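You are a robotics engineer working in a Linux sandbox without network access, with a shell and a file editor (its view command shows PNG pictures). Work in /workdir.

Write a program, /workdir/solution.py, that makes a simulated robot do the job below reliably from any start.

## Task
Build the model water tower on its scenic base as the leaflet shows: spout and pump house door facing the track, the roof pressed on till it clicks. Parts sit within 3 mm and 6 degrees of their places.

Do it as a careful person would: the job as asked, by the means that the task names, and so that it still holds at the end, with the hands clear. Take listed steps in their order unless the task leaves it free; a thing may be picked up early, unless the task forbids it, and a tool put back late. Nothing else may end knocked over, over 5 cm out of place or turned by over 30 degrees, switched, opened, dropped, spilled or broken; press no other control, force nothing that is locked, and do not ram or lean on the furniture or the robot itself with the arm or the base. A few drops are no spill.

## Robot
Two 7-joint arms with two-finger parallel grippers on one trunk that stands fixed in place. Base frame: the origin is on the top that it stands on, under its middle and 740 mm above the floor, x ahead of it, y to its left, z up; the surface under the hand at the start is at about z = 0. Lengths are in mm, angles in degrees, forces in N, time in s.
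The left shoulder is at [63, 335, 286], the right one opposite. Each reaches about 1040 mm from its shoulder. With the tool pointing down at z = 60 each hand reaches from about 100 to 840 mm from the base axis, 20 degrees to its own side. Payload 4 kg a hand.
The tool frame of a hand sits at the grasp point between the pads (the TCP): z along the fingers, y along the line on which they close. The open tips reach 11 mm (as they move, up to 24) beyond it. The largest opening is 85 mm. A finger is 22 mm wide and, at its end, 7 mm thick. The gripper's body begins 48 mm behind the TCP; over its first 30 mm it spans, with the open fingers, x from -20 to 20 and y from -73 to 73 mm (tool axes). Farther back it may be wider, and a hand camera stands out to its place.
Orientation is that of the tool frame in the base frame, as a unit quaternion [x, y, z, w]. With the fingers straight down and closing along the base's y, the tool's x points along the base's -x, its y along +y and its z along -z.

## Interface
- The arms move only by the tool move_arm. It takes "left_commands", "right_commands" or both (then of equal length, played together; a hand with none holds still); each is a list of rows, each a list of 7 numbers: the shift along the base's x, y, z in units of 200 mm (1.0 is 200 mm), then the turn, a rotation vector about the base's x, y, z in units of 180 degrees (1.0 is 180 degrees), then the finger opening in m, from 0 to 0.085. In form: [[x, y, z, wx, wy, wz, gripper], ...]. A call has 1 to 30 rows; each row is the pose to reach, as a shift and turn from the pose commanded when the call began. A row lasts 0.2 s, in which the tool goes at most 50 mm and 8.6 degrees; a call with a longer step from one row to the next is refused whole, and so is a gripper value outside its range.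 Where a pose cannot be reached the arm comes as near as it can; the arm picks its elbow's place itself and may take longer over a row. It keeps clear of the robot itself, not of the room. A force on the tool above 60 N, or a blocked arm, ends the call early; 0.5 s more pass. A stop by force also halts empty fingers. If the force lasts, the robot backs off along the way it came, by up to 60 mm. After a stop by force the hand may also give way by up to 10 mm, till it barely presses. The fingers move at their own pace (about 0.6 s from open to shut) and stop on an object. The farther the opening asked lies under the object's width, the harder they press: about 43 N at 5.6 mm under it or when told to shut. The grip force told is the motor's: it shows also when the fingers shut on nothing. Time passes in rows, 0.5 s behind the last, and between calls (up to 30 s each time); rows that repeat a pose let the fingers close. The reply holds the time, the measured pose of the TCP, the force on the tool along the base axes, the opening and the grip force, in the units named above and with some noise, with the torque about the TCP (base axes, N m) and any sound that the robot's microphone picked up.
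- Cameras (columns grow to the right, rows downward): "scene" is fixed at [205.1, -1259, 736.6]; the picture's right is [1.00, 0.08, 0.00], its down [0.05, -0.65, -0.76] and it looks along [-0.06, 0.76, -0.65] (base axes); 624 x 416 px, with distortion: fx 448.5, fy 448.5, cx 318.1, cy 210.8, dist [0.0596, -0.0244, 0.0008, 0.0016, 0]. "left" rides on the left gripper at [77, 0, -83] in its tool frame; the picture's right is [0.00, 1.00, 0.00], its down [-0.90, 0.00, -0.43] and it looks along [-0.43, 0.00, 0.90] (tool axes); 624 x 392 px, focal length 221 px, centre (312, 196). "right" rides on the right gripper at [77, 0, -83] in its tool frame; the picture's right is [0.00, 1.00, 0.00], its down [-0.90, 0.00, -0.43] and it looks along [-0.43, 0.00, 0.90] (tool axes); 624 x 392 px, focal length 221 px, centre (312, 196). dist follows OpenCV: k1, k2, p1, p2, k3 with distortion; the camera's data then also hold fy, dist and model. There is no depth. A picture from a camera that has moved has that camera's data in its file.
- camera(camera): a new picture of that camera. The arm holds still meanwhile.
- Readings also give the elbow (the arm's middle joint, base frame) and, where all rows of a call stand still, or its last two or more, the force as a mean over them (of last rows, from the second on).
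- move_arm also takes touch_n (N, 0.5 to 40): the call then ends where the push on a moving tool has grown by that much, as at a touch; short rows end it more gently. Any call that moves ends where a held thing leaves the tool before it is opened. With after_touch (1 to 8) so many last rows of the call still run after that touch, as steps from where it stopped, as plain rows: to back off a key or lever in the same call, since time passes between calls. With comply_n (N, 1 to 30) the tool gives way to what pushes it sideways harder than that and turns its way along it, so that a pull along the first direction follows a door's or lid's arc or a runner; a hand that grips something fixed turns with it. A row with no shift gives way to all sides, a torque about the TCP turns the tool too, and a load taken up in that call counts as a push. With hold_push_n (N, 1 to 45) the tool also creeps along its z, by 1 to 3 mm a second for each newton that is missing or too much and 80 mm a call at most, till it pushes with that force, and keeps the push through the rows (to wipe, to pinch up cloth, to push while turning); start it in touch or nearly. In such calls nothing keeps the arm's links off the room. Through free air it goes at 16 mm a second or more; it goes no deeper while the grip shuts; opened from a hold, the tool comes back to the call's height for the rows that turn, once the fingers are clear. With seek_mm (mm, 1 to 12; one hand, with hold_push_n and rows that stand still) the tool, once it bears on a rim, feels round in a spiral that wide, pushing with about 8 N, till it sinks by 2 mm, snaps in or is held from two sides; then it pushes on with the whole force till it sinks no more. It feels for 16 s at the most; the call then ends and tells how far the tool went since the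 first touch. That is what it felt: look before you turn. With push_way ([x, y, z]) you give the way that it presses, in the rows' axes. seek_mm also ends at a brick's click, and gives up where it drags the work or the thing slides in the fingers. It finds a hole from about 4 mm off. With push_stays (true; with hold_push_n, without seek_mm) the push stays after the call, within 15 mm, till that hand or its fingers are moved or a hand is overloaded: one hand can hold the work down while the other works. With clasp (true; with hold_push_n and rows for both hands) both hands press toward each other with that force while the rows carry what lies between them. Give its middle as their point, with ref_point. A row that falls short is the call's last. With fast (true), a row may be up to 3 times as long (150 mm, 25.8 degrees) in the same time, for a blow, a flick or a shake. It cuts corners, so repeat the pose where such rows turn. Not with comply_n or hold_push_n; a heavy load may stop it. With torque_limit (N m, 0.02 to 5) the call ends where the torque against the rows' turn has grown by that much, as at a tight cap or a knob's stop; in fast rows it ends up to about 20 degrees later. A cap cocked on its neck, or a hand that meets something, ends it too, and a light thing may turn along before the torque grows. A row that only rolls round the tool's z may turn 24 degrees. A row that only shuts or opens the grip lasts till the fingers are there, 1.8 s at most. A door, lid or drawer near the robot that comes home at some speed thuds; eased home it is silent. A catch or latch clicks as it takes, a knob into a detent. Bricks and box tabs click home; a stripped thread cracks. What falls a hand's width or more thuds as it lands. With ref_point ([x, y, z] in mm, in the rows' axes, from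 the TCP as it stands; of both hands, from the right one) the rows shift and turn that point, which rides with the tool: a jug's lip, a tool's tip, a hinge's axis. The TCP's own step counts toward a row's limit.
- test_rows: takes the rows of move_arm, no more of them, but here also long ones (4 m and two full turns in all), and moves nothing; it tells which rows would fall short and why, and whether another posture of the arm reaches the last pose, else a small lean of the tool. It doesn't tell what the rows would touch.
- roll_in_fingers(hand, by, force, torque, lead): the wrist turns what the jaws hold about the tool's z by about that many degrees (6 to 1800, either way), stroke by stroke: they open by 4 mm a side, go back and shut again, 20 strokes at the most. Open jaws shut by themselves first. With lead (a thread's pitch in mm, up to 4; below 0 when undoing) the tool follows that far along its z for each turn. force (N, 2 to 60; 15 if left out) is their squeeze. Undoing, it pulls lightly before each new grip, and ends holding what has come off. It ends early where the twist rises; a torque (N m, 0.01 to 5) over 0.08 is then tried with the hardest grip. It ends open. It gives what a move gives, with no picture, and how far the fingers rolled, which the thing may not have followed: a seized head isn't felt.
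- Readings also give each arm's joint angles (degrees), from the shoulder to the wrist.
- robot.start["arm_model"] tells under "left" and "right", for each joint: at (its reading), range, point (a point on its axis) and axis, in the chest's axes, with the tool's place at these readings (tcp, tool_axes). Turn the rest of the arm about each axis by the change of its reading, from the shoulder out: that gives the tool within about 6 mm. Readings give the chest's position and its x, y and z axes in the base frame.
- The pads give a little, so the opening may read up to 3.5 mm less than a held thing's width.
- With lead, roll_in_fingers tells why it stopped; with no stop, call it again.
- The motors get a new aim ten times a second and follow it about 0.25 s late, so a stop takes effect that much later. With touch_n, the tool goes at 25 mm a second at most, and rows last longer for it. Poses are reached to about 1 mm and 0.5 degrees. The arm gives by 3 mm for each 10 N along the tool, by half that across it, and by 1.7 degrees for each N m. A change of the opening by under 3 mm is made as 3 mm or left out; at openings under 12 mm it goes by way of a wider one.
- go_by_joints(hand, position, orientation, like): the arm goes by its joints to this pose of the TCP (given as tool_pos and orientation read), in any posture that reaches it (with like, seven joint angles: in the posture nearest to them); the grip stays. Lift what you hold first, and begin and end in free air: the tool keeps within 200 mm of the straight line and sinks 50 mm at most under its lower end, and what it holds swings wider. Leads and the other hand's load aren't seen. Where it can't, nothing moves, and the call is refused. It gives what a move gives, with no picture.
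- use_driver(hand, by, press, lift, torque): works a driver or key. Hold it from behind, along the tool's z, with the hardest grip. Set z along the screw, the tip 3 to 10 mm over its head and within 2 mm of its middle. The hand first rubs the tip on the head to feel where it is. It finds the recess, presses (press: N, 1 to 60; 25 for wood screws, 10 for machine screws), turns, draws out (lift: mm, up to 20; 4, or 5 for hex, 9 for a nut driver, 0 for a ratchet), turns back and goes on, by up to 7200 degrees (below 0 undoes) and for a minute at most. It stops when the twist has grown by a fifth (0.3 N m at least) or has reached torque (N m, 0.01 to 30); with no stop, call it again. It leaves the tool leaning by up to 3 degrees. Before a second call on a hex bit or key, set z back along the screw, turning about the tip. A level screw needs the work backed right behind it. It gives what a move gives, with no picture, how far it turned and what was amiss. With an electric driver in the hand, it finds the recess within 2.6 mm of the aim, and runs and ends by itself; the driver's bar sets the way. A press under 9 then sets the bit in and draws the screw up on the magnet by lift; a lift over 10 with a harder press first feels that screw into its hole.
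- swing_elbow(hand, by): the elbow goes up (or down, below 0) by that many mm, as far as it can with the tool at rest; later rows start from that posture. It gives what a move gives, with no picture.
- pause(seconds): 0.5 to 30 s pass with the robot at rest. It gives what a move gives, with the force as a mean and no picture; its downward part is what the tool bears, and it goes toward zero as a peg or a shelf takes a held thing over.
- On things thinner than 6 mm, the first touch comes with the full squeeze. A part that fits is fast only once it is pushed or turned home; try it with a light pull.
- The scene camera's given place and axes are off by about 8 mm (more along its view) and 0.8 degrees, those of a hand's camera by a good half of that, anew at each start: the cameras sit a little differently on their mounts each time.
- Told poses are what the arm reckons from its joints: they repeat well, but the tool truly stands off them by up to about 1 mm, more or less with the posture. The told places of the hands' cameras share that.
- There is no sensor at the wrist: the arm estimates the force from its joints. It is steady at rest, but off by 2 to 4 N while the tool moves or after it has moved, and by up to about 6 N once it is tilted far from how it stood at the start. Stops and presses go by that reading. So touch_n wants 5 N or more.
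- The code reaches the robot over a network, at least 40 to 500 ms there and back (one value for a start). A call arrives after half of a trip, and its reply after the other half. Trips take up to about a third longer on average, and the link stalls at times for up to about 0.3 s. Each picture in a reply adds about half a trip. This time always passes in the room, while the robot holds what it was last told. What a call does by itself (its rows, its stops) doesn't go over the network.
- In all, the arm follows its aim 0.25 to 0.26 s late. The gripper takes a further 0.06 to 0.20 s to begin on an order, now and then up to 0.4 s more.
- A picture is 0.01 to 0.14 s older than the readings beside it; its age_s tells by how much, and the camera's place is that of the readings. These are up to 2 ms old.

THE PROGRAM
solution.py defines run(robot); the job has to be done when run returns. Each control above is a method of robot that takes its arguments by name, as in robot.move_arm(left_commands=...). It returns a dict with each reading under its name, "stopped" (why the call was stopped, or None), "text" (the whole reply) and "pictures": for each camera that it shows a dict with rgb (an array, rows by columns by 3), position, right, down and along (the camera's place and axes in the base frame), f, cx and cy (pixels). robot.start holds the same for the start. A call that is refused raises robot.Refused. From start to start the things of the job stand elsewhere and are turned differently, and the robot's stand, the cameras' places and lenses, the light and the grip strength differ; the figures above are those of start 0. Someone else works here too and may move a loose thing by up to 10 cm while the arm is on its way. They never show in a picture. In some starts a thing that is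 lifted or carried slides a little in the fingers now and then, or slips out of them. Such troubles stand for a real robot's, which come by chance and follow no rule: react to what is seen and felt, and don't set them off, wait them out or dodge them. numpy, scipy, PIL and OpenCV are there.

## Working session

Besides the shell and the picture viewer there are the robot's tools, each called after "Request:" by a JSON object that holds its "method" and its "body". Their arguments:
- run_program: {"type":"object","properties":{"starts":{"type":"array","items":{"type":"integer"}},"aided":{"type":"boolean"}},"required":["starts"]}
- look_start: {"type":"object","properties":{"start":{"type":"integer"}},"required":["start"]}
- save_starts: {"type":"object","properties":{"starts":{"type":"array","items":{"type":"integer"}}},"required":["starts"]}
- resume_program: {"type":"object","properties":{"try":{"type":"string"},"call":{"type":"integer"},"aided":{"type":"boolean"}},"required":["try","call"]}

Start 0 reads:
time: 0.0
left_tool_pos: [542.6, -28.2, 287.4]
left_orientation: [0.0, 1.0, 0.0, 0.0]
left_wrist_force: [0.0, 0.0, 0.0]
left_moment: [0.0, 0.0, 0.0]
left_finger_gap: 85.1
left_finger_force: 0.1
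left_joint angles: [32.1, 43.6, -11.7, 46.1, 8.0, 90.9, 139.5]
left_elbow: [308.2, 180.9, 591.1]
right_tool_pos: [64.6, -800.6, 271.1]
right_orientation: [0.0, 1.0, 0.0, 0.0]
right_wrist_force: [0.0, 0.0, 0.0]
right_moment: [0.0, 0.0, 0.0]
right_finger_gap: 85.1
right_finger_force: 0.1
right_joint angles: [-85.8, 23.7, 5.8, 83.0, -2.4, 73.4, -88.2]
right_elbow: [66.9, -500.0, 671.1]
chest position: [-0.1, -0.0, 285.9]
chest axes: [[1.0, 0.0, 0.0], [0.0, 1.0, 0.0], [0.0, 0.0, 1.0]]
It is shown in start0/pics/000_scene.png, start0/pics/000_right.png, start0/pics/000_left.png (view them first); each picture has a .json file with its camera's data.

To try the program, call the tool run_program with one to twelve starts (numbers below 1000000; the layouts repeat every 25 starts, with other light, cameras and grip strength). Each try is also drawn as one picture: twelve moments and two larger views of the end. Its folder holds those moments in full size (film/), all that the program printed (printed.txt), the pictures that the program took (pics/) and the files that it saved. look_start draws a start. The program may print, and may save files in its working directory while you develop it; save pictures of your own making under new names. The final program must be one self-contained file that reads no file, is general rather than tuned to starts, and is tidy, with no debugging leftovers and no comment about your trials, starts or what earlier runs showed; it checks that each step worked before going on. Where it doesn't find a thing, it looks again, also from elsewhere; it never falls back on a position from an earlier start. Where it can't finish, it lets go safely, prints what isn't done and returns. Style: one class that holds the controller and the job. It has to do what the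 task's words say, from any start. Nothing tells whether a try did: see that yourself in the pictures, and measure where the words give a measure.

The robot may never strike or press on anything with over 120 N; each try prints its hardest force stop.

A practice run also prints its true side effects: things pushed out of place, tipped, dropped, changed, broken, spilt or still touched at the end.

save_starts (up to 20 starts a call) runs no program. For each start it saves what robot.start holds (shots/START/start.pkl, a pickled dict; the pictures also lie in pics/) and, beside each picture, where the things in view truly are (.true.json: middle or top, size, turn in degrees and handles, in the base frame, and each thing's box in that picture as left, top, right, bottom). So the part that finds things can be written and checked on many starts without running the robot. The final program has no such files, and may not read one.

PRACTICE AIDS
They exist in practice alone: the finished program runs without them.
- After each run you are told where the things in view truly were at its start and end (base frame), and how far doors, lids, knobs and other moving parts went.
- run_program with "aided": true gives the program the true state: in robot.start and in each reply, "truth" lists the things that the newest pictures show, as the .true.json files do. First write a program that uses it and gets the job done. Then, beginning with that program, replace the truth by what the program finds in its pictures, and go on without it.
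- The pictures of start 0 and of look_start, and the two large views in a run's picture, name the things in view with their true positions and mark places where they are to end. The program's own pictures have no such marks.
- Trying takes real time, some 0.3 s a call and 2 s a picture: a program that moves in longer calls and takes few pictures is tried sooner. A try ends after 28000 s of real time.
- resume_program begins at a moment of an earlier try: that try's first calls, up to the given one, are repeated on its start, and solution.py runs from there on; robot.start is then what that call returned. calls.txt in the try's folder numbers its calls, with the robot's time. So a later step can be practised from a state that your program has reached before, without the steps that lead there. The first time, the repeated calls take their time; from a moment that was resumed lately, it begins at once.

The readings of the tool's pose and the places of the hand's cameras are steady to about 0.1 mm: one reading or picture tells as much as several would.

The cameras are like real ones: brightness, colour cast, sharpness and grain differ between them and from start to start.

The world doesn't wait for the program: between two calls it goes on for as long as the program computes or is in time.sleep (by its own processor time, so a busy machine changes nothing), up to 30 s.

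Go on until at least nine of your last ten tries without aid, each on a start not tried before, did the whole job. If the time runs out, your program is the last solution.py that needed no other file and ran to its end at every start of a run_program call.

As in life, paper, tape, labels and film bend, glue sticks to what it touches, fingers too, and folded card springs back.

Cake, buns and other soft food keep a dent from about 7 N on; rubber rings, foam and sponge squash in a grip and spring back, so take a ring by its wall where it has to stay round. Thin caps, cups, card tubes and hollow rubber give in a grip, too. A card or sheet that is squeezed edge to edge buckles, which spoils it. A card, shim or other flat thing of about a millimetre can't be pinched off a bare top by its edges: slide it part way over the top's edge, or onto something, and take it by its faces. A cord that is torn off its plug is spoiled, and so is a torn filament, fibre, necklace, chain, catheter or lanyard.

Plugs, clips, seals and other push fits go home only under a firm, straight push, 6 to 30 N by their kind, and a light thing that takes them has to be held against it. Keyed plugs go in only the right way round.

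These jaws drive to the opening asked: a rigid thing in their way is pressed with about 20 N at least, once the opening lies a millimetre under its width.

```bash
cd /workdir; ls -laR . | head -50; cat start0/pics/*.json; nproc; python3 -c "import cv2, scipy, numpy; print(cv2.__version__, scipy.__version__, numpy.__version__)"
```

```text
.:
total 16
drwxr-xr-x  4 agent agent 4096 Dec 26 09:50 .
drwxr-xr-x 22 root  root  4096 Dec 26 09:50 ..
drwxr-xr-x  2 agent agent 4096 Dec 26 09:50 pics
drwxr-xr-x  3 agent agent 4096 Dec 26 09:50 start0

./pics:
total 8
drwxr-xr-x 2 agent agent 4096 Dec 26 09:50 .
drwxr-xr-x 4 agent agent 4096 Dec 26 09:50 ..

./start0:
total 12
drwxr-xr-x 3 agent agent 4096 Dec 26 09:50 .
drwxr-xr-x 4 agent agent 4096 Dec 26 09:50 ..
drwxr-xr-x 2 agent agent 4096 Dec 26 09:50 pics

./start0/pics:
total 1192
drwxr-xr-x 2 agent agent   4096 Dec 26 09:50 .
drwxr-xr-x 3 agent agent   4096 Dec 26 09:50 ..
-rw-r--r-- 1 agent agent    192 Jan  1  1970 000_left.json
-rw-r--r-- 1 agent agent 418300 Jan  1  1970 000_left.png
-rw-r--r-- 1 agent agent    191 Jan  1  1970 000_right.json
-rw-r--r-- 1 agent agent 375536 Jan  1  1970 000_right.png
-rw-r--r-- 1 agent agent    274 Jan  1  1970 000_scene.json
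-rw-r--r-- 1 agent agent 398459 Jan  1  1970 000_scene.png
{"position": [466.3, -28.4, 368.3], "right": [0.0016, 1.0, 0.0012], "down": [0.9033, -0.0019, 0.4291], "along": [0.4291, 0.0005, -0.9033], "f": 221.1, "cx": 312.0, "cy": 196.0, "age_s": 0.042}{"position": [-12.1, -800.2, 353.9], "right": [0.0008, 1.0, 0.0012], "down": [0.903, -0.0012, 0.4295], "along": [0.4295, 0.0007, -0.903], "f": 221.1, "cx": 312.0, "cy": 196.0, "age_s": 0.014}{"position": [205.1, -1259.0, 736.6], "right": [0.9966, 0.0823, 0.0], "down": [0.0534, -0.6465, -0.7611], "along": [-0.0626, 0.7585, -0.6487], "f": 448.5, "cx": 318.1, "cy": 210.8, "fy": 448.5, "dist": [0.0596, -0.0244, 0.0008, 0.0016, 0], "model": "radial", "age_s": 0.044}2
4.12.0 1.16.1 2.3.5
```

View /workdir/start0/pics/000_scene.png

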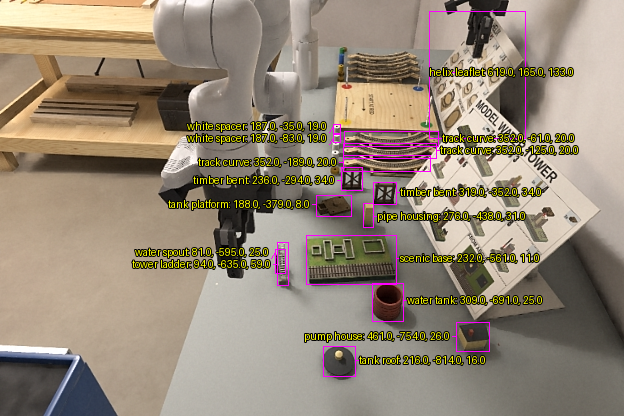

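View /workdir/start0/pics/000_left.png

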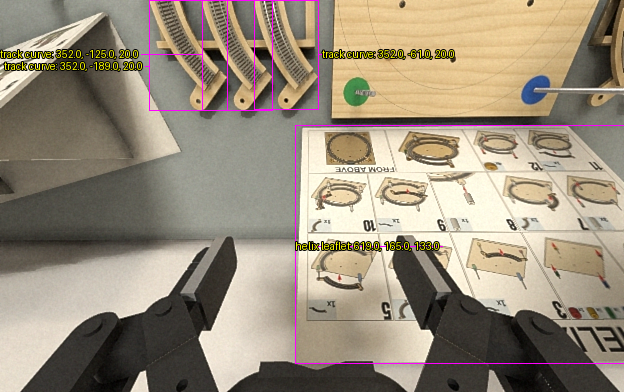

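View /workdir/start0/pics/000_right.png

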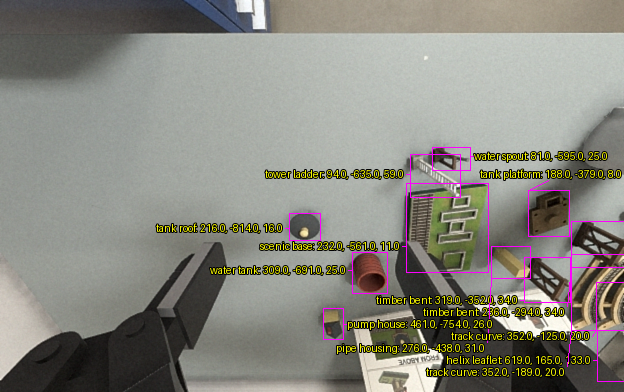

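Request:
{"method": "save_starts", "body": {"starts": [0,1,2,3,4,5,6,7,8,9,10,11,12,13,14]}}

```text
shots/0: start.pkl, pics/000_scene.true.json, pics/000_right.true.json, pics/000_left.true.json
shots/1: start.pkl, pics/000_scene.true.json, pics/000_right.true.json, pics/000_left.true.json
shots/2: start.pkl, pics/000_scene.true.json, pics/000_right.true.json, pics/000_left.true.json
shots/3: start.pkl, pics/000_scene.true.json, pics/000_right.true.json, pics/000_left.true.json
shots/4: start.pkl, pics/000_scene.true.json, pics/000_right.true.json, pics/000_left.true.json
start 5: the simulator could not run this start; take another
shots/6: start.pkl, pics/000_scene.true.json, pics/000_right.true.json, pics/000_left.true.json
shots/7: start.pkl, pics/000_scene.true.json, pics/000_right.true.json, pics/000_left.true.json
shots/8: start.pkl, pics/000_scene.true.json, pics/000_right.true.json, pics/000_left.true.json
shots/9: start.pkl, pics/000_scene.true.json, pics/000_right.true.json, pics/000_left.true.json
shots/10: start.pkl, pics/000_scene.true.json, pics/000_right.true.json, pics/000_left.true.json
shots/11: start.pkl, pics/000_scene.true.json, pics/000_right.true.json, pics/000_left.true.json
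shots/12: start.pkl, pics/000_scene.true.json, pics/000_right.true.json, pics/000_left.true.json
shots/13: start.pkl, pics/000_scene.true.json, pics/000_right.true.json, pics/000_left.true.json
shots/14: start.pkl, pics/000_scene.true.json, pics/000_right.true.json, pics/000_left.true.json
```

Request:
{"method": "look_start", "body": {"start": 1}}

```text
time: 0.0
left_tool_pos: [446.2, 514.6, 245.0]
left_orientation: [0.0, 1.0, 0.0, 0.0]
left_wrist_force: [0.0, 0.0, 0.0]
left_moment: [0.0, 0.0, 0.0]
left_finger_gap: 85.1
left_finger_force: 0.0
left_joint angles: [2.2, 22.0, 39.3, 95.5, -14.8, 67.8, -139.3]
left_elbow: [221.0, 330.0, 675.2]
right_tool_pos: [369.7, 68.9, 328.7]
right_orientation: [0.0, 1.0, 0.0, -0.001]
right_wrist_force: [0.0, 0.0, 0.0]
right_moment: [0.0, 0.0, 0.0]
right_finger_gap: 85.1
right_finger_force: 0.1
right_joint angles: [53.6, 27.0, 2.9, 67.0, -1.4, 86.0, 129.0]
right_elbow: [178.2, -179.0, 660.0]
chest position: [0.1, -0.1, 285.7]
chest axes: [[1.0, -0.0002, 0.0], [0.0002, 1.0, 0.0], [0.0, 0.0, 1.0]]
pictures: runs/002_start1/pics/000_scene.png, runs/002_start1/pics/000_right.png, runs/002_start1/pics/000_left.png
```

```bash
cd /workdir; ls -R shots/0 runs; cat shots/0/pics/000_scene.true.json; python3 -c "
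import pickle
d=pickle.load(open('shots/0/start.pkl','rb'))
for k,v in d.items():
    if k!='pictures': print(k, v)
print(d['pictures']['scene'].keys())
"
```

```text
runs:
002_start1

runs/002_start1:
pics

runs/002_start1/pics:
000_left.json
000_left.png
000_right.json
000_right.png
000_scene.json
000_scene.png

shots/0:
pics
start.pkl

shots/0/pics:
000_left.json
000_left.png
000_left.true.json
000_right.json
000_right.png
000_right.true.json
000_scene.json
000_scene.png
000_scene.true.json
{"time_s": 0.0, "things": [{"name": "scenic base", "centre": [232.0, -561.0, 11.0], "size": [184.0, 124.0, 21.0], "yaw": 8.0, "tilt": 0, "foot_top_z": [0.0, 21.0], "box": [306, 235, 396, 284]}, {"name": "timber bent", "centre": [319.0, -352.0, 34.0], "size": [12.0, 52.0, 68.0], "yaw": -87.0, "tilt": 0, "foot_top_z": [0.0, 68.0], "box": [373, 182, 396, 204]}, {"name": "timber bent", "centre": [236.0, -294.0, 34.0], "size": [12.0, 52.0, 68.0], "yaw": -84.0, "tilt": 0, "foot_top_z": [0.0, 68.0], "box": [341, 167, 362, 190]}, {"name": "pipe housing", "centre": [276.0, -438.0, 31.0], "size": [18.0, 18.0, 62.0], "yaw": -177.0, "tilt": 0, "foot_top_z": [0.0, 62.0], "box": [363, 203, 373, 227]}, {"name": "tower ladder", "centre": [94.0, -635.0, 59.0], "size": [14.0, 20.0, 118.0], "yaw": -79.0, "tilt": 0, "foot_top_z": [0.0, 118.0], "box": [277, 242, 288, 285]}, {"name": "pump house", "centre": [461.0, -754.0, 26.0], "size": [42.0, 36.0, 52.0], "yaw": -167.0, "tilt": 0, "foot_top_z": [0.0, 52.0], "box": [456, 322, 489, 351]}, {"name": "tank platform", "centre": [188.0, -379.0, 8.0], "size": [58.0, 80.0, 15.0], "yaw": -64.0, "tilt": 0, "foot_top_z": [0.0, 15.0], "box": [316, 195, 351, 216]}, {"name": "water tank", "centre": [309.0, -691.0, 25.0], "size": [55.0, 55.0, 50.0], "yaw": 172.0, "tilt":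 0, "foot_top_z": [0.0, 50.0], "box": [372, 283, 403, 321]}, {"name": "water spout", "centre": [81.0, -595.0, 25.0], "size": [20.0, 28.0, 50.0], "yaw": -167.0, "tilt": 0, "foot_top_z": [0.0, 50.0], "box": [275, 249, 285, 273]}, {"name": "tank roof", "centre": [216.0, -814.0, 16.0], "size": [57.0, 57.0, 32.0], "yaw": 55.0, "tilt": 0, "foot_top_z": [0.0, 32.0], "box": [323, 346, 355, 376]}, {"name": "helix leaflet", "centre": [619.0, 165.0, 133.0], "size": [420.0, 193.0, 265.0], "yaw": -90.0, "tilt": 0, "foot_top_z": [0.0, 265.0], "box": [429, 11, 525, 138]}, {"name": "track curve", "centre": [352.0, -61.0, 20.0], "size": [80.0, 283.0, 20.0], "yaw": -90.0, "tilt": 1, "foot_top_z": [8.0, 32.0], "box": [344, 131, 438, 146]}, {"name": "track curve", "centre": [352.0, -125.0, 20.0], "size": [80.0, 283.0, 20.0], "yaw": -90.0, "tilt": 1, "foot_top_z": [8.0, 32.0], "box": [343, 143, 436, 158]}, {"name": "track curve", "centre": [352.0, -189.0, 20.0], "size": [80.0, 283.0, 20.0], "yaw": -90.0, "tilt": 1, "foot_top_z": [8.0, 32.0], "box": [343, 155, 430, 171]}, {"name": "white spacer", "centre": [187.0, -35.0, 19.0], "size": [20.0, 20.0, 38.0], "yaw": -90.0, "tilt": 0, "foot_top_z": [0.0, 38.0], "box": [333, 124, 340, 134]}, {"name": "white spacer", "centre": [187.0, -83.0, 19.0], "size": [20.0, 20.0, 38.0], "yaw": -90.0, "tilt": 0, "foot_top_z": [0.0, 38.0], "box": [333, 133, 340, 142]}]}stopped None
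text time: 0.0
left_tool_pos: [542.6, -28.2, 287.4]
left_orientation: [0.0, 1.0, 0.0, 0.0]
left_wrist_force: [0.0, 0.0, 0.0]
left_moment: [0.0, 0.0, 0.0]
left_finger_gap: 85.1
left_finger_force: 0.1
left_joint angles: [32.1, 43.6, -11.7, 46.1, 8.0, 90.9, 139.5]
left_elbow: [308.2, 180.9, 591.1]
right_tool_pos: [64.6, -800.6, 271.1]
right_orientation: [0.0, 1.0, 0.0, 0.0]
right_wrist_force: [0.0, 0.0, 0.0]
right_moment: [0.0, 0.0, 0.0]
right_finger_gap: 85.1
right_finger_force: 0.1
right_joint angles: [-85.8, 23.7, 5.8, 83.0, -2.4, 73.4, -88.2]
right_elbow: [66.9, -500.0, 671.1]
chest position: [-0.1, -0.0, 285.9]
chest axes: [[1.0, 0.0, 0.0], [0.0, 1.0, 0.0], [0.0, 0.0, 1.0]]
time 0.0
left_tool_pos [542.6, -28.2, 287.4]
left_orientation [0.0, 1.0, 0.0, 0.0]
left_wrist_force [0.0, 0.0, 0.0]
left_moment [0.0, 0.0, 0.0]
left_finger_gap 85.1
left_finger_force 0.1
left_joint angles [32.1, 43.6, -11.7, 46.1, 8.0, 90.9, 139.5]
left_elbow [308.2, 180.9, 591.1]
right_tool_pos [64.6, -800.6, 271.1]
right_orientation [0.0, 1.0, 0.0, 0.0]
right_wrist_force [0.0, 0.0, 0.0]
right_moment [0.0, 0.0, 0.0]
right_finger_gap 85.1
right_finger_force 0.1
right_joint angles [-85.8, 23.7, 5.8, 83.0, -2.4, 73.4, -88.2]
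right_elbow [66.9, -500.0, 671.1]
chest position [-0.1, -0.0, 285.9]
chest axes [[1.0, 0.0, 0.0], [0.0, 1.0, 0.0], [0.0, 0.0, 1.0]]
arm_model {'left': {'at': [32.13, 43.64, -11.67, 46.08, 8.04, 90.91, 139.51], 'range': [[-175.0, 175.0], [-126.0, 126.0], [-175.0, 175.0], [2.0, 145.0], [-175.0, 175.0], [-117.0, 117.0], [-175.0, 175.0]], 'point': [[60.0, 330.0, -128.3], [62.9, 334.6, 0.0], [189.2, 262.8, 152.3], [308.0, 180.8, 305.4], [462.4, 40.6, 309.5], [542.8, -28.3, 311.1], [542.6, -28.4, 143.7]], 'axis': [[0.0, 0.0, -1.0], [0.5318, 0.8469, 0.0], [0.5844, -0.367, 0.7238], [0.6448, 0.7515, -0.1396], [0.7602, -0.6495, 0.0153], [0.6495, 0.7603, 0.0001], [-0.0004, 0.0005, -1.0]], 'slides': [False, False, False, False, False, False, False], 'tcp': [542.6, -28.3, 1.6], 'tool_axes': [[-1.0, 0.0002, 0.0004], [0.0002, 1.0, 0.0005], [-0.0004, 0.0005, -1.0]]}, 'right': {'at': [-85.78, 23.7, 5.79, 83.05, -2.43, 73.4, -88.21], 'range': [[-175.0, 175.0], [-126.0, 126.0], [-175.0, 175.0], [2.0, 145.0], [-175.0, 175.0], [-117.0, 117.0], [-175.0, 175.0]], 'point': [[60.0, -330.0, -128.3], [54.6, -330.4, 0.0], [54.5, -415.2, 192.7], [67.1, -499.6, 385.1], [67.3, -699.4, 325.2], [64.3, -800.8, 294.9], [64.5, -800.8, 127.4]], 'axis': [[0.0, 0.0, 1.0], [0.9973, 0.0735, 0.0], [-0.0295, 0.4008, -0.9157], [0.999, -0.0189, -0.0405], [0.0297, 0.9578, 0.2861], [0.9995, -0.0311, 0.0001], [-0.0001, -0.0004, 1.0]], 'slides': [False, False, False, False, False, False, False], 'tcp': [64.5, -800.7, -14.6], 'tool_axes': [[-1.0, -0.0002, -0.0001], [-0.0002, 1.0, 0.0004], [0.0001, 0.0004, -1.0]]}}
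dict_keys(['position', 'right', 'down', 'along', 'f', 'cx', 'cy', 'fy', 'dist', 'model', 'age_s', 'rgb'])
```

View /workdir/runs/002_start1/pics/000_scene.png

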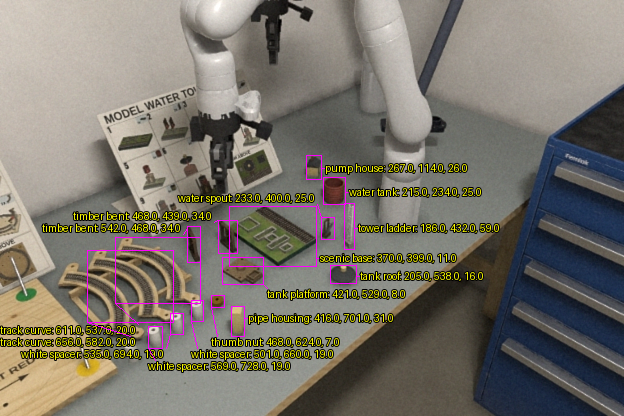

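Request:
{"method": "save_starts", "body": {"starts": [15,16,17,18,19,20,21,22,23,24,30]}}

```text
shots/15: start.pkl, pics/000_scene.true.json, pics/000_right.true.json, pics/000_left.true.json
shots/16: start.pkl, pics/000_scene.true.json, pics/000_right.true.json, pics/000_left.true.json
shots/17: start.pkl, pics/000_scene.true.json, pics/000_right.true.json, pics/000_left.true.json
shots/18: start.pkl, pics/000_scene.true.json, pics/000_right.true.json, pics/000_left.true.json
shots/19: start.pkl, pics/000_scene.true.json, pics/000_right.true.json, pics/000_left.true.json
shots/20: start.pkl, pics/000_scene.true.json, pics/000_right.true.json, pics/000_left.true.json
shots/21: start.pkl, pics/000_scene.true.json, pics/000_right.true.json, pics/000_left.true.json
shots/22: start.pkl, pics/000_scene.true.json, pics/000_right.true.json, pics/000_left.true.json
shots/23: start.pkl, pics/000_scene.true.json, pics/000_right.true.json, pics/000_left.true.json
shots/24: start.pkl, pics/000_scene.true.json, pics/000_right.true.json, pics/000_left.true.json
shots/30: start.pkl, pics/000_scene.true.json, pics/000_right.true.json, pics/000_left.true.json
```

```bash
cd /workdir; mkdir -p tmp; cat > tmp/sheet.py <<'E'
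import pickle, json, numpy as np, cv2, glob, os
ids=sorted(int(os.path.basename(p)) for p in glob.glob('shots/*'))
names=['scenic base','timber bent','pipe housing','tower ladder','pump house','tank platform','water tank','water spout','tank roof']
ims=[]
for i in ids:
    d=pickle.load(open(f'shots/{i}/start.pkl','rb'))
    im=d['pictures']['scene']['rgb'][:,:,::-1].copy()
    cv2.putText(im,str(i),(5,25),0,0.9,(0,255,255),2)
    ims.append(im)
    T={}
    for c in ['scene','left','right']:
        for t in json.load(open(f'shots/{i}/pics/000_{c}.true.json'))['things']:
            T[(t['name'],tuple(t['centre']))]=t
    print(i,'L',d['left_tool_pos'],'R',d['right_tool_pos'],'cam',d['pictures']['scene']['position'], d['pictures']['scene']['f'], d['chest position'], im.shape, d['pictures']['left']['f'], d['pictures']['left']['rgb'].shape)
    print('   ','; '.join(f"{t['name'].split()[-1]} {int(t['centre'][0])},{int(t['centre'][1])},{int(t['centre'][2])} y{int(t['yaw'])}" for n in names for t in T.values() if t['name']==n))
    print('    other:',set(t['name'] for t in T.values() if t['name'] not in names))
for k in range(0,len(ims),9):
    g=ims[k:k+9]
    while len(g)<9: g.append(np.zeros_like(ims[0]))
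    cv2.imwrite(f'tmp/sheet{k//9}.png',np.vstack([np.hstack(g[r*3:r*3+3]) for r in range(3)]))
E
python3 tmp/sheet.py
```

```text
0 L [542.6, -28.2, 287.4] R [64.6, -800.6, 271.1] cam [  205.1 -1259.    736.6] 448.5 [-0.1, -0.0, 285.9] (416, 624, 3) 221.1 (392, 624, 3)
    base 232,-561,11 y8; bent 319,-352,34 y-87; bent 236,-294,34 y-84; housing 276,-438,31 y-177; ladder 94,-635,59 y-79; house 461,-754,26 y-167; platform 188,-379,8 y-64; tank 309,-691,25 y172; spout 81,-595,25 y-167; roof 216,-814,16 y55
    other: {'track curve', 'white spacer', 'helix leaflet'}
1 L [446.2, 514.6, 245.0] R [369.7, 68.9, 328.7] cam [ 288.9 1457.6  823.2] 553.0 [0.1, -0.1, 285.7] (416, 624, 3) 221.1 (392, 624, 3)
    base 370,399,11 y-45; bent 468,439,34 y-139; bent 542,468,34 y-154; housing 416,701,31 y177; ladder 186,432,59 y-147; house 267,114,26 y-101; platform 421,529,8 y-129; tank 215,234,25 y-34; spout 233,400,25 y-127; roof 205,538,16 y73
    other: {'track curve', 'white spacer', 'thumb nut'}
2 L [536.6, -85.5, 297.2] R [460.5, -593.1, 318.2] cam [ -424.  -1106.5  1121.3] 553.0 [0.0, 0.1, 285.6] (416, 624, 3) 221.1 (392, 624, 3)
    base 199,-520,11 y-9; bent 294,-369,34 y-123; bent 196,-421,34 y-88; housing 371,-414,31 y76; ladder 286,-623,59 y-91; house 37,-671,26 y148; platform 192,-298,8 y-90; tank 330,-723,25 y23; spout 334,-539,25 y-61; roof 215,-860,16 y124
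    other: {'water tower leaflet', 'track curve', 'helix leaflet'}
3 L [451.6, -86.1, 240.5] R [209.8, -781.7, 298.5] cam [-95.2 110.  736. ] 506.3 [0.2, -0.1, 285.7] (416, 624, 3) 221.1 (392, 624, 3)
    base 239,-410,11 y-79; bent 354,-256,34 y-106; bent 260,-163,34 y-92; housing 124,-210,31 y65; ladder 318,-616,59 y-103; house 270,-557,26 y102; platform 374,-371,8 y14; tank 230,-667,25 y-168; spout 283,-225,25 y-163; roof 348,-687,16 y127
    other: {'track curve', 'white spacer', 'thumb nut'}
4 L [395.4, 582.9, 287.6] R [374.4, 41.6, 346.8] cam [607.7 976.4 595.6] 553.0 [0.1, 0.0, 285.8] (416, 624, 3) 221.1 (392, 624, 3)
    base 304,373,11 y-134; bent 478,420,34 y-166; bent 474,353,34 y-136; housing 365,607,31 y-158; ladder 214,193,59 y-156; house 66,235,26 y-70; platform 365,522,8 y50; tank -42,366,25 y75; spout 359,234,25 y-90; roof 168,438,16 y115
    other: {'water tower leaflet', 'track curve', 'white spacer', 'thumb nut'}
6 L [430.4, 332.4, 251.4] R [448.3, -102.8, 323.6] cam [-258.8 -355.3  714.3] 512.9 [-0.1, -0.0, 285.6] (416, 624, 3) 221.1 (392, 624, 3)
    base 307,-3,11 y-80; bent 209,123,34 y-88; bent 352,251,34 y-114; housing 131,0,31 y-104; ladder 185,26,59 y-119; house 226,-148,26 y-78; platform 190,228,8 y-125; tank 21,115,25 y-59; spout 412,-194,25 y94; roof 63,-85,16 y171
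    other: {'track curve', 'water tower leaflet', 'white spacer', 'thumb nut'}
7 L [445.8, 559.5, 265.2] R [370.3, 69.5, 315.9] cam [ 250.9 1561.5 1172.7] 553.0 [-0.0, -0.0, 285.7] (416, 624, 3) 221.1 (392, 624, 3)
    base 316,447,11 y143; bent 413,548,34 y-150; bent 383,525,34 y-142; housing 231,601,31 y74; ladder 174,297,59 y-105; house 292,288,26 y162; platform 456,342,8 y-76; tank 213,66,25 y-63; spout 191,514,25 y103; roof 121,227,16 y98
    other: {'track curve', 'water tower leaflet', 'white spacer', 'thumb nut'}
8 L [376.8, -9.3, 347.2] R [206.1, -780.9, 285.2] cam [ -65.4 -858.7  897.4] 524.0 [0.1, 0.1, 285.7] (416, 624, 3) 221.1 (392, 624, 3)
    base 222,-407,11 y-83; bent 356,-356,34 y-70; bent 264,-176,34 y-72; housing 363,-252,31 y-86; ladder 275,-580,59 y-89; house 84,-605,26 y-23; platform 204,-254,8 y-81; tank 84,-489,25 y-61; spout 377,-410,25 y165; roof 279,-641,16 y-19
    other: {'track curve', 'white spacer'}
9 L [453.2, 75.8, 318.0] R [463.4, -284.0, 305.0] cam [-146.4  131.9  970.3] 353.9 [0.1, -0.0, 285.7] (416, 624, 3) 221.1 (392, 624, 3)
    base 154,-37,11 y-2; bent 327,102,34 y-51; bent 394,187,34 y-65; housing 292,6,31 y63; ladder 331,-136,59 y-65; house 400,-85,26 y84; platform 77,100,8 y-28; tank 60,-165,25 y-111; spout 178,-271,25 y-178; roof 386,25,16 y30
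    other: {'water tower leaflet', 'track curve'}
10 L [440.8, 609.7, 243.2] R [374.3, 40.0, 325.4] cam [ 566.7 1378.1 1382.3] 553.0 [-0.1, -0.0, 285.9] (416, 624, 3) 221.1 (392, 624, 3)
    base 294,564,11 y-154; bent 509,370,34 y-141; bent 468,521,34 y-120; housing 452,433,31 y-168; ladder 131,298,59 y-169; house 152,211,26 y-141; platform 330,351,8 y114; tank 226,284,25 y-69; spout 199,85,25 y112; roof 57,160,16 y99
    other: {'track curve', 'water tower leaflet', 'white spacer', 'thumb nut'}
11 L [541.7, -36.6, 297.2] R [63.9, -801.4, 260.5] cam [ -221.8 -1226.3   358.1] 553.0 [-0.1, 0.0, 285.8] (416, 624, 3) 221.1 (392, 624, 3)
    base 242,-500,11 y-90; bent 262,-355,34 y-87; bent 176,-369,34 y-84; housing 124,-441,31 y-5; ladder 307,-624,59 y-92; house 75,-537,26 y-94; platform 352,-483,8 y4; tank 111,-626,25 y28; spout 272,-719,25 y-129; roof 375,-607,16 y71
    other: {'track curve', 'helix leaflet'}
12 L [542.2, -35.9, 343.4] R [62.2, -676.4, 342.2] cam [   62.1 -1230.5   734.7] 437.4 [-0.0, 0.0, 286.0] (416, 624, 3) 221.1 (392, 624, 3)
    base 240,-510,11 y-90; bent 250,-369,34 y-113; bent 355,-417,34 y-61; housing 125,-383,31 y120; ladder 229,-632,59 y-67; house 87,-779,26 y99; platform 70,-556,8 y117; tank 355,-598,25 y96; spout 344,-534,25 y64; roof 92,-661,16 y-33
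    other: {'track curve', 'helix leaflet'}
13 L [485.2, 501.1, 316.6] R [374.4, 38.6, 264.4] cam [294.4 982.1 807.7] 485.1 [0.1, 0.2, 285.9] (416, 624, 3) 221.1 (392, 624, 3)
    base 215,404,11 y-41; bent 340,460,34 y-127; bent 427,411,34 y-145; housing 464,480,31 y33; ladder 220,243,59 y-134; house 95,504,26 y168; platform 308,628,8 y-180; tank 306,232,25 y-16; spout 457,332,25 y-35; roof 214,162,16 y20
    other: {'water tower leaflet', 'track curve', 'white spacer', 'thumb nut'}
14 L [375.9, 13.7, 272.4] R [477.9, -485.7, 280.2] cam [-430.8  508.   538.4] 553.0 [-0.1, 0.1, 285.8] (416, 624, 3) 221.1 (392, 624, 3)
    base 243,-57,11 y-83; bent 364,13,34 y-51; bent 355,78,34 y-97; housing 138,244,31 y-141; ladder 226,-213,59 y-68; house 124,-183,26 y-36; platform 106,-48,8 y13; tank 368,-136,25 y69; spout 243,-345,25 y60; roof 170,-305,16 y-59
    other: {'water tower leaflet', 'track curve', 'white spacer', 'thumb nut'}
15 L [429.0, 618.0, 244.8] R [373.2, 47.6, 337.5] cam [ 531.2 1137.2 1064.5] 553.0 [0.1, -0.1, 285.7] (416, 624, 3) 221.1 (392, 624, 3)
    base 221,448,11 y119; bent 433,532,34 y-148; bent 438,582,34 y-127; housing 470,466,31 y-16; ladder 148,301,59 y-112; house 91,521,26 y48; platform 420,363,8 y114; tank 194,261,25 y41; spout 313,571,25 y93; roof 185,133,16 y127
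    other: {'track curve', 'white spacer', 'thumb nut'}
16 L [543.1, -21.9, 294.1] R [64.3, -802.1, 309.0] cam [ -408.4 -1160.8  1054.7] 553.0 [0.0, 0.0, 285.9] (416, 624, 3) 221.1 (392, 624, 3)
    base 280,-527,11 y-98; bent 241,-377,34 y-78; bent 281,-277,34 y-80; housing 394,-352,31 y45; ladder 282,-700,59 y-84; house 131,-568,26 y136; platform 169,-315,8 y-87; tank 48,-623,25 y137; spout 155,-402,25 y-73; roof 307,-785,16 y51
    other: {'track curve', 'helix leaflet'}
17 L [539.2, -68.0, 292.4] R [68.6, -805.4, 282.9] cam [ 18.9 335.5 652.8] 501.8 [-0.1, 0.1, 285.7] (416, 624, 3) 221.1 (392, 624, 3)
    base 182,-552,11 y11; bent 325,-363,34 y-97; bent 301,-434,34 y-71; housing 325,-526,31 y-63; ladder 284,-656,59 y-106; house 119,-746,26 y128; platform 212,-325,8 y-122; tank 340,-635,25 y94; spout 401,-520,25 y-125; roof 349,-773,16 y-83
    other: {'track curve', 'white spacer', 'helix leaflet'}
18 L [371.6, -58.8, 323.7] R [408.8, -630.9, 275.4] cam [-546.3 -963.1  943.4] 553.0 [-0.1, 0.1, 285.9] (416, 624, 3) 221.1 (392, 624, 3)
    base 332,-416,11 y-98; bent 328,-246,34 y-81; bent 324,-192,34 y-60; housing 384,-253,31 y44; ladder 182,-603,59 y-114; house 203,-449,26 y-134; platform 106,-115,8 y-171; tank 376,-580,25 y37; spout 186,-544,25 y-143; roof 230,-240,16 y66
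    other: {'water tower leaflet', 'track curve', 'white spacer'}
19 L [442.8, 541.4, 343.4] R [375.3, 8.8, 252.5] cam [ 88.8 941.9 801.5] 447.9 [-0.0, 0.1, 285.7] (416, 624, 3) 221.1 (392, 624, 3)
    base 316,333,11 y124; bent 399,503,34 y-149; bent 488,407,34 y-106; housing 478,498,31 y-122; ladder 140,256,59 y-110; house 227,452,26 y179; platform 225,582,8 y-173; spout 286,519,25 y122; roof 120,112,16 y-166
    other: {'water tower leaflet', 'track curve', 'white spacer', 'thumb nut'}
20 L [208.2, 782.0, 307.0] R [376.7, 5.9, 284.0] cam [ 378.4 1056.4  774.4] 553.0 [-0.1, -0.2, 285.8] (416, 624, 3) 221.1 (392, 624, 3)
    base 319,402,11 y46; bent 425,527,34 y-154; bent 509,518,34 y-115; housing 254,579,31 y71; ladder 129,253,59 y-165; house 92,434,26 y90; platform 181,476,8 y-59; tank 360,588,25 y-170; spout 487,380,25 y11; roof 287,185,16 y169
    other: {'water tower leaflet', 'white spacer', 'thumb nut'}
21 L [443.0, 603.2, 302.4] R [375.2, 24.4, 340.7] cam [ 648.3 1357.4 1425.6] 553.0 [-0.0, -0.0, 285.7] (416, 624, 3) 221.1 (392, 624, 3)
    base 247,431,11 y-60; bent 477,429,34 y-154; bent 533,439,34 y-107; housing 288,654,31 y95; ladder 216,282,59 y-162; house 317,238,26 y-85; platform 395,524,8 y-166; tank 237,179,25 y-43; spout 195,243,25 y30; roof 422,373,16 y75
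    other: {'water tower leaflet', 'track curve', 'white spacer', 'thumb nut'}
22 L [537.1, 83.4, 326.4] R [479.1, -333.6, 261.6] cam [-276.8  292.1  829.2] 515.0 [0.1, -0.1, 285.8] (416, 624, 3) 221.1 (392, 624, 3)
    base 243,9,11 y-93; bent 367,99,34 y-85; bent 185,143,34 y-102; housing 240,243,31 y85; ladder 81,-103,59 y-115; house 377,-99,26 y-62; platform 280,-141,8 y-79; tank 100,103,25 y-157; spout 233,-291,25 y67; roof 329,-264,16 y80
    other: {'water tower leaflet', 'track curve'}
23 L [410.4, 473.3, 275.9] R [374.5, 32.6, 274.4] cam [-258.8  163.9  820. ] 492.5 [0.0, -0.0, 285.8] (416, 624, 3) 221.1 (392, 624, 3)
    base 278,385,11 y-133; bent 412,334,34 y-131; bent 509,444,34 y-173; housing 412,437,31 y115; ladder 213,233,59 y-145; house 382,239,26 y-90; platform 213,520,8 y-42; tank 95,488,25 y39; spout 68,199,25 y-155; roof 298,176,16 y67
    other: {'water tower leaflet', 'track curve', 'white spacer', 'thumb nut'}
24 L [542.4, -27.7, 337.2] R [61.7, -676.5, 328.9] cam [  -88.5 -1118.2   645.9] 469.9 [0.1, 0.2, 285.8] (416, 624, 3) 221.1 (392, 624, 3)
    base 229,-447,11 y-87; bent 382,-287,34 y-70; bent 348,-240,34 y-107; housing 403,-365,31 y-99; ladder 146,-615,59 y-110; house 60,-452,26 y-69; platform 197,-268,8 y53; tank 313,-607,25 y164; spout 337,-417,25 y-50; roof 171,-675,16 y-168
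    other: {'track curve', 'helix leaflet'}
30 L [441.2, 528.4, 284.8] R [370.2, 66.4, 347.6] cam [ 308.3 1088.5  688.9] 553.0 [-0.1, 0.0, 285.7] (416, 624, 3) 221.1 (392, 624, 3)
    base 198,519,11 y43; bent 427,405,34 y-123; bent 483,416,34 y-115; housing 285,345,31 y-80; ladder 223,315,59 y-148; house 103,241,26 y47; platform 362,486,8 y68; tank 314,261,25 y-147; spout 301,417,25 y-165; roof 364,324,16 y129
    other: {'water tower leaflet', 'track curve', 'white spacer', 'thumb nut'}
```

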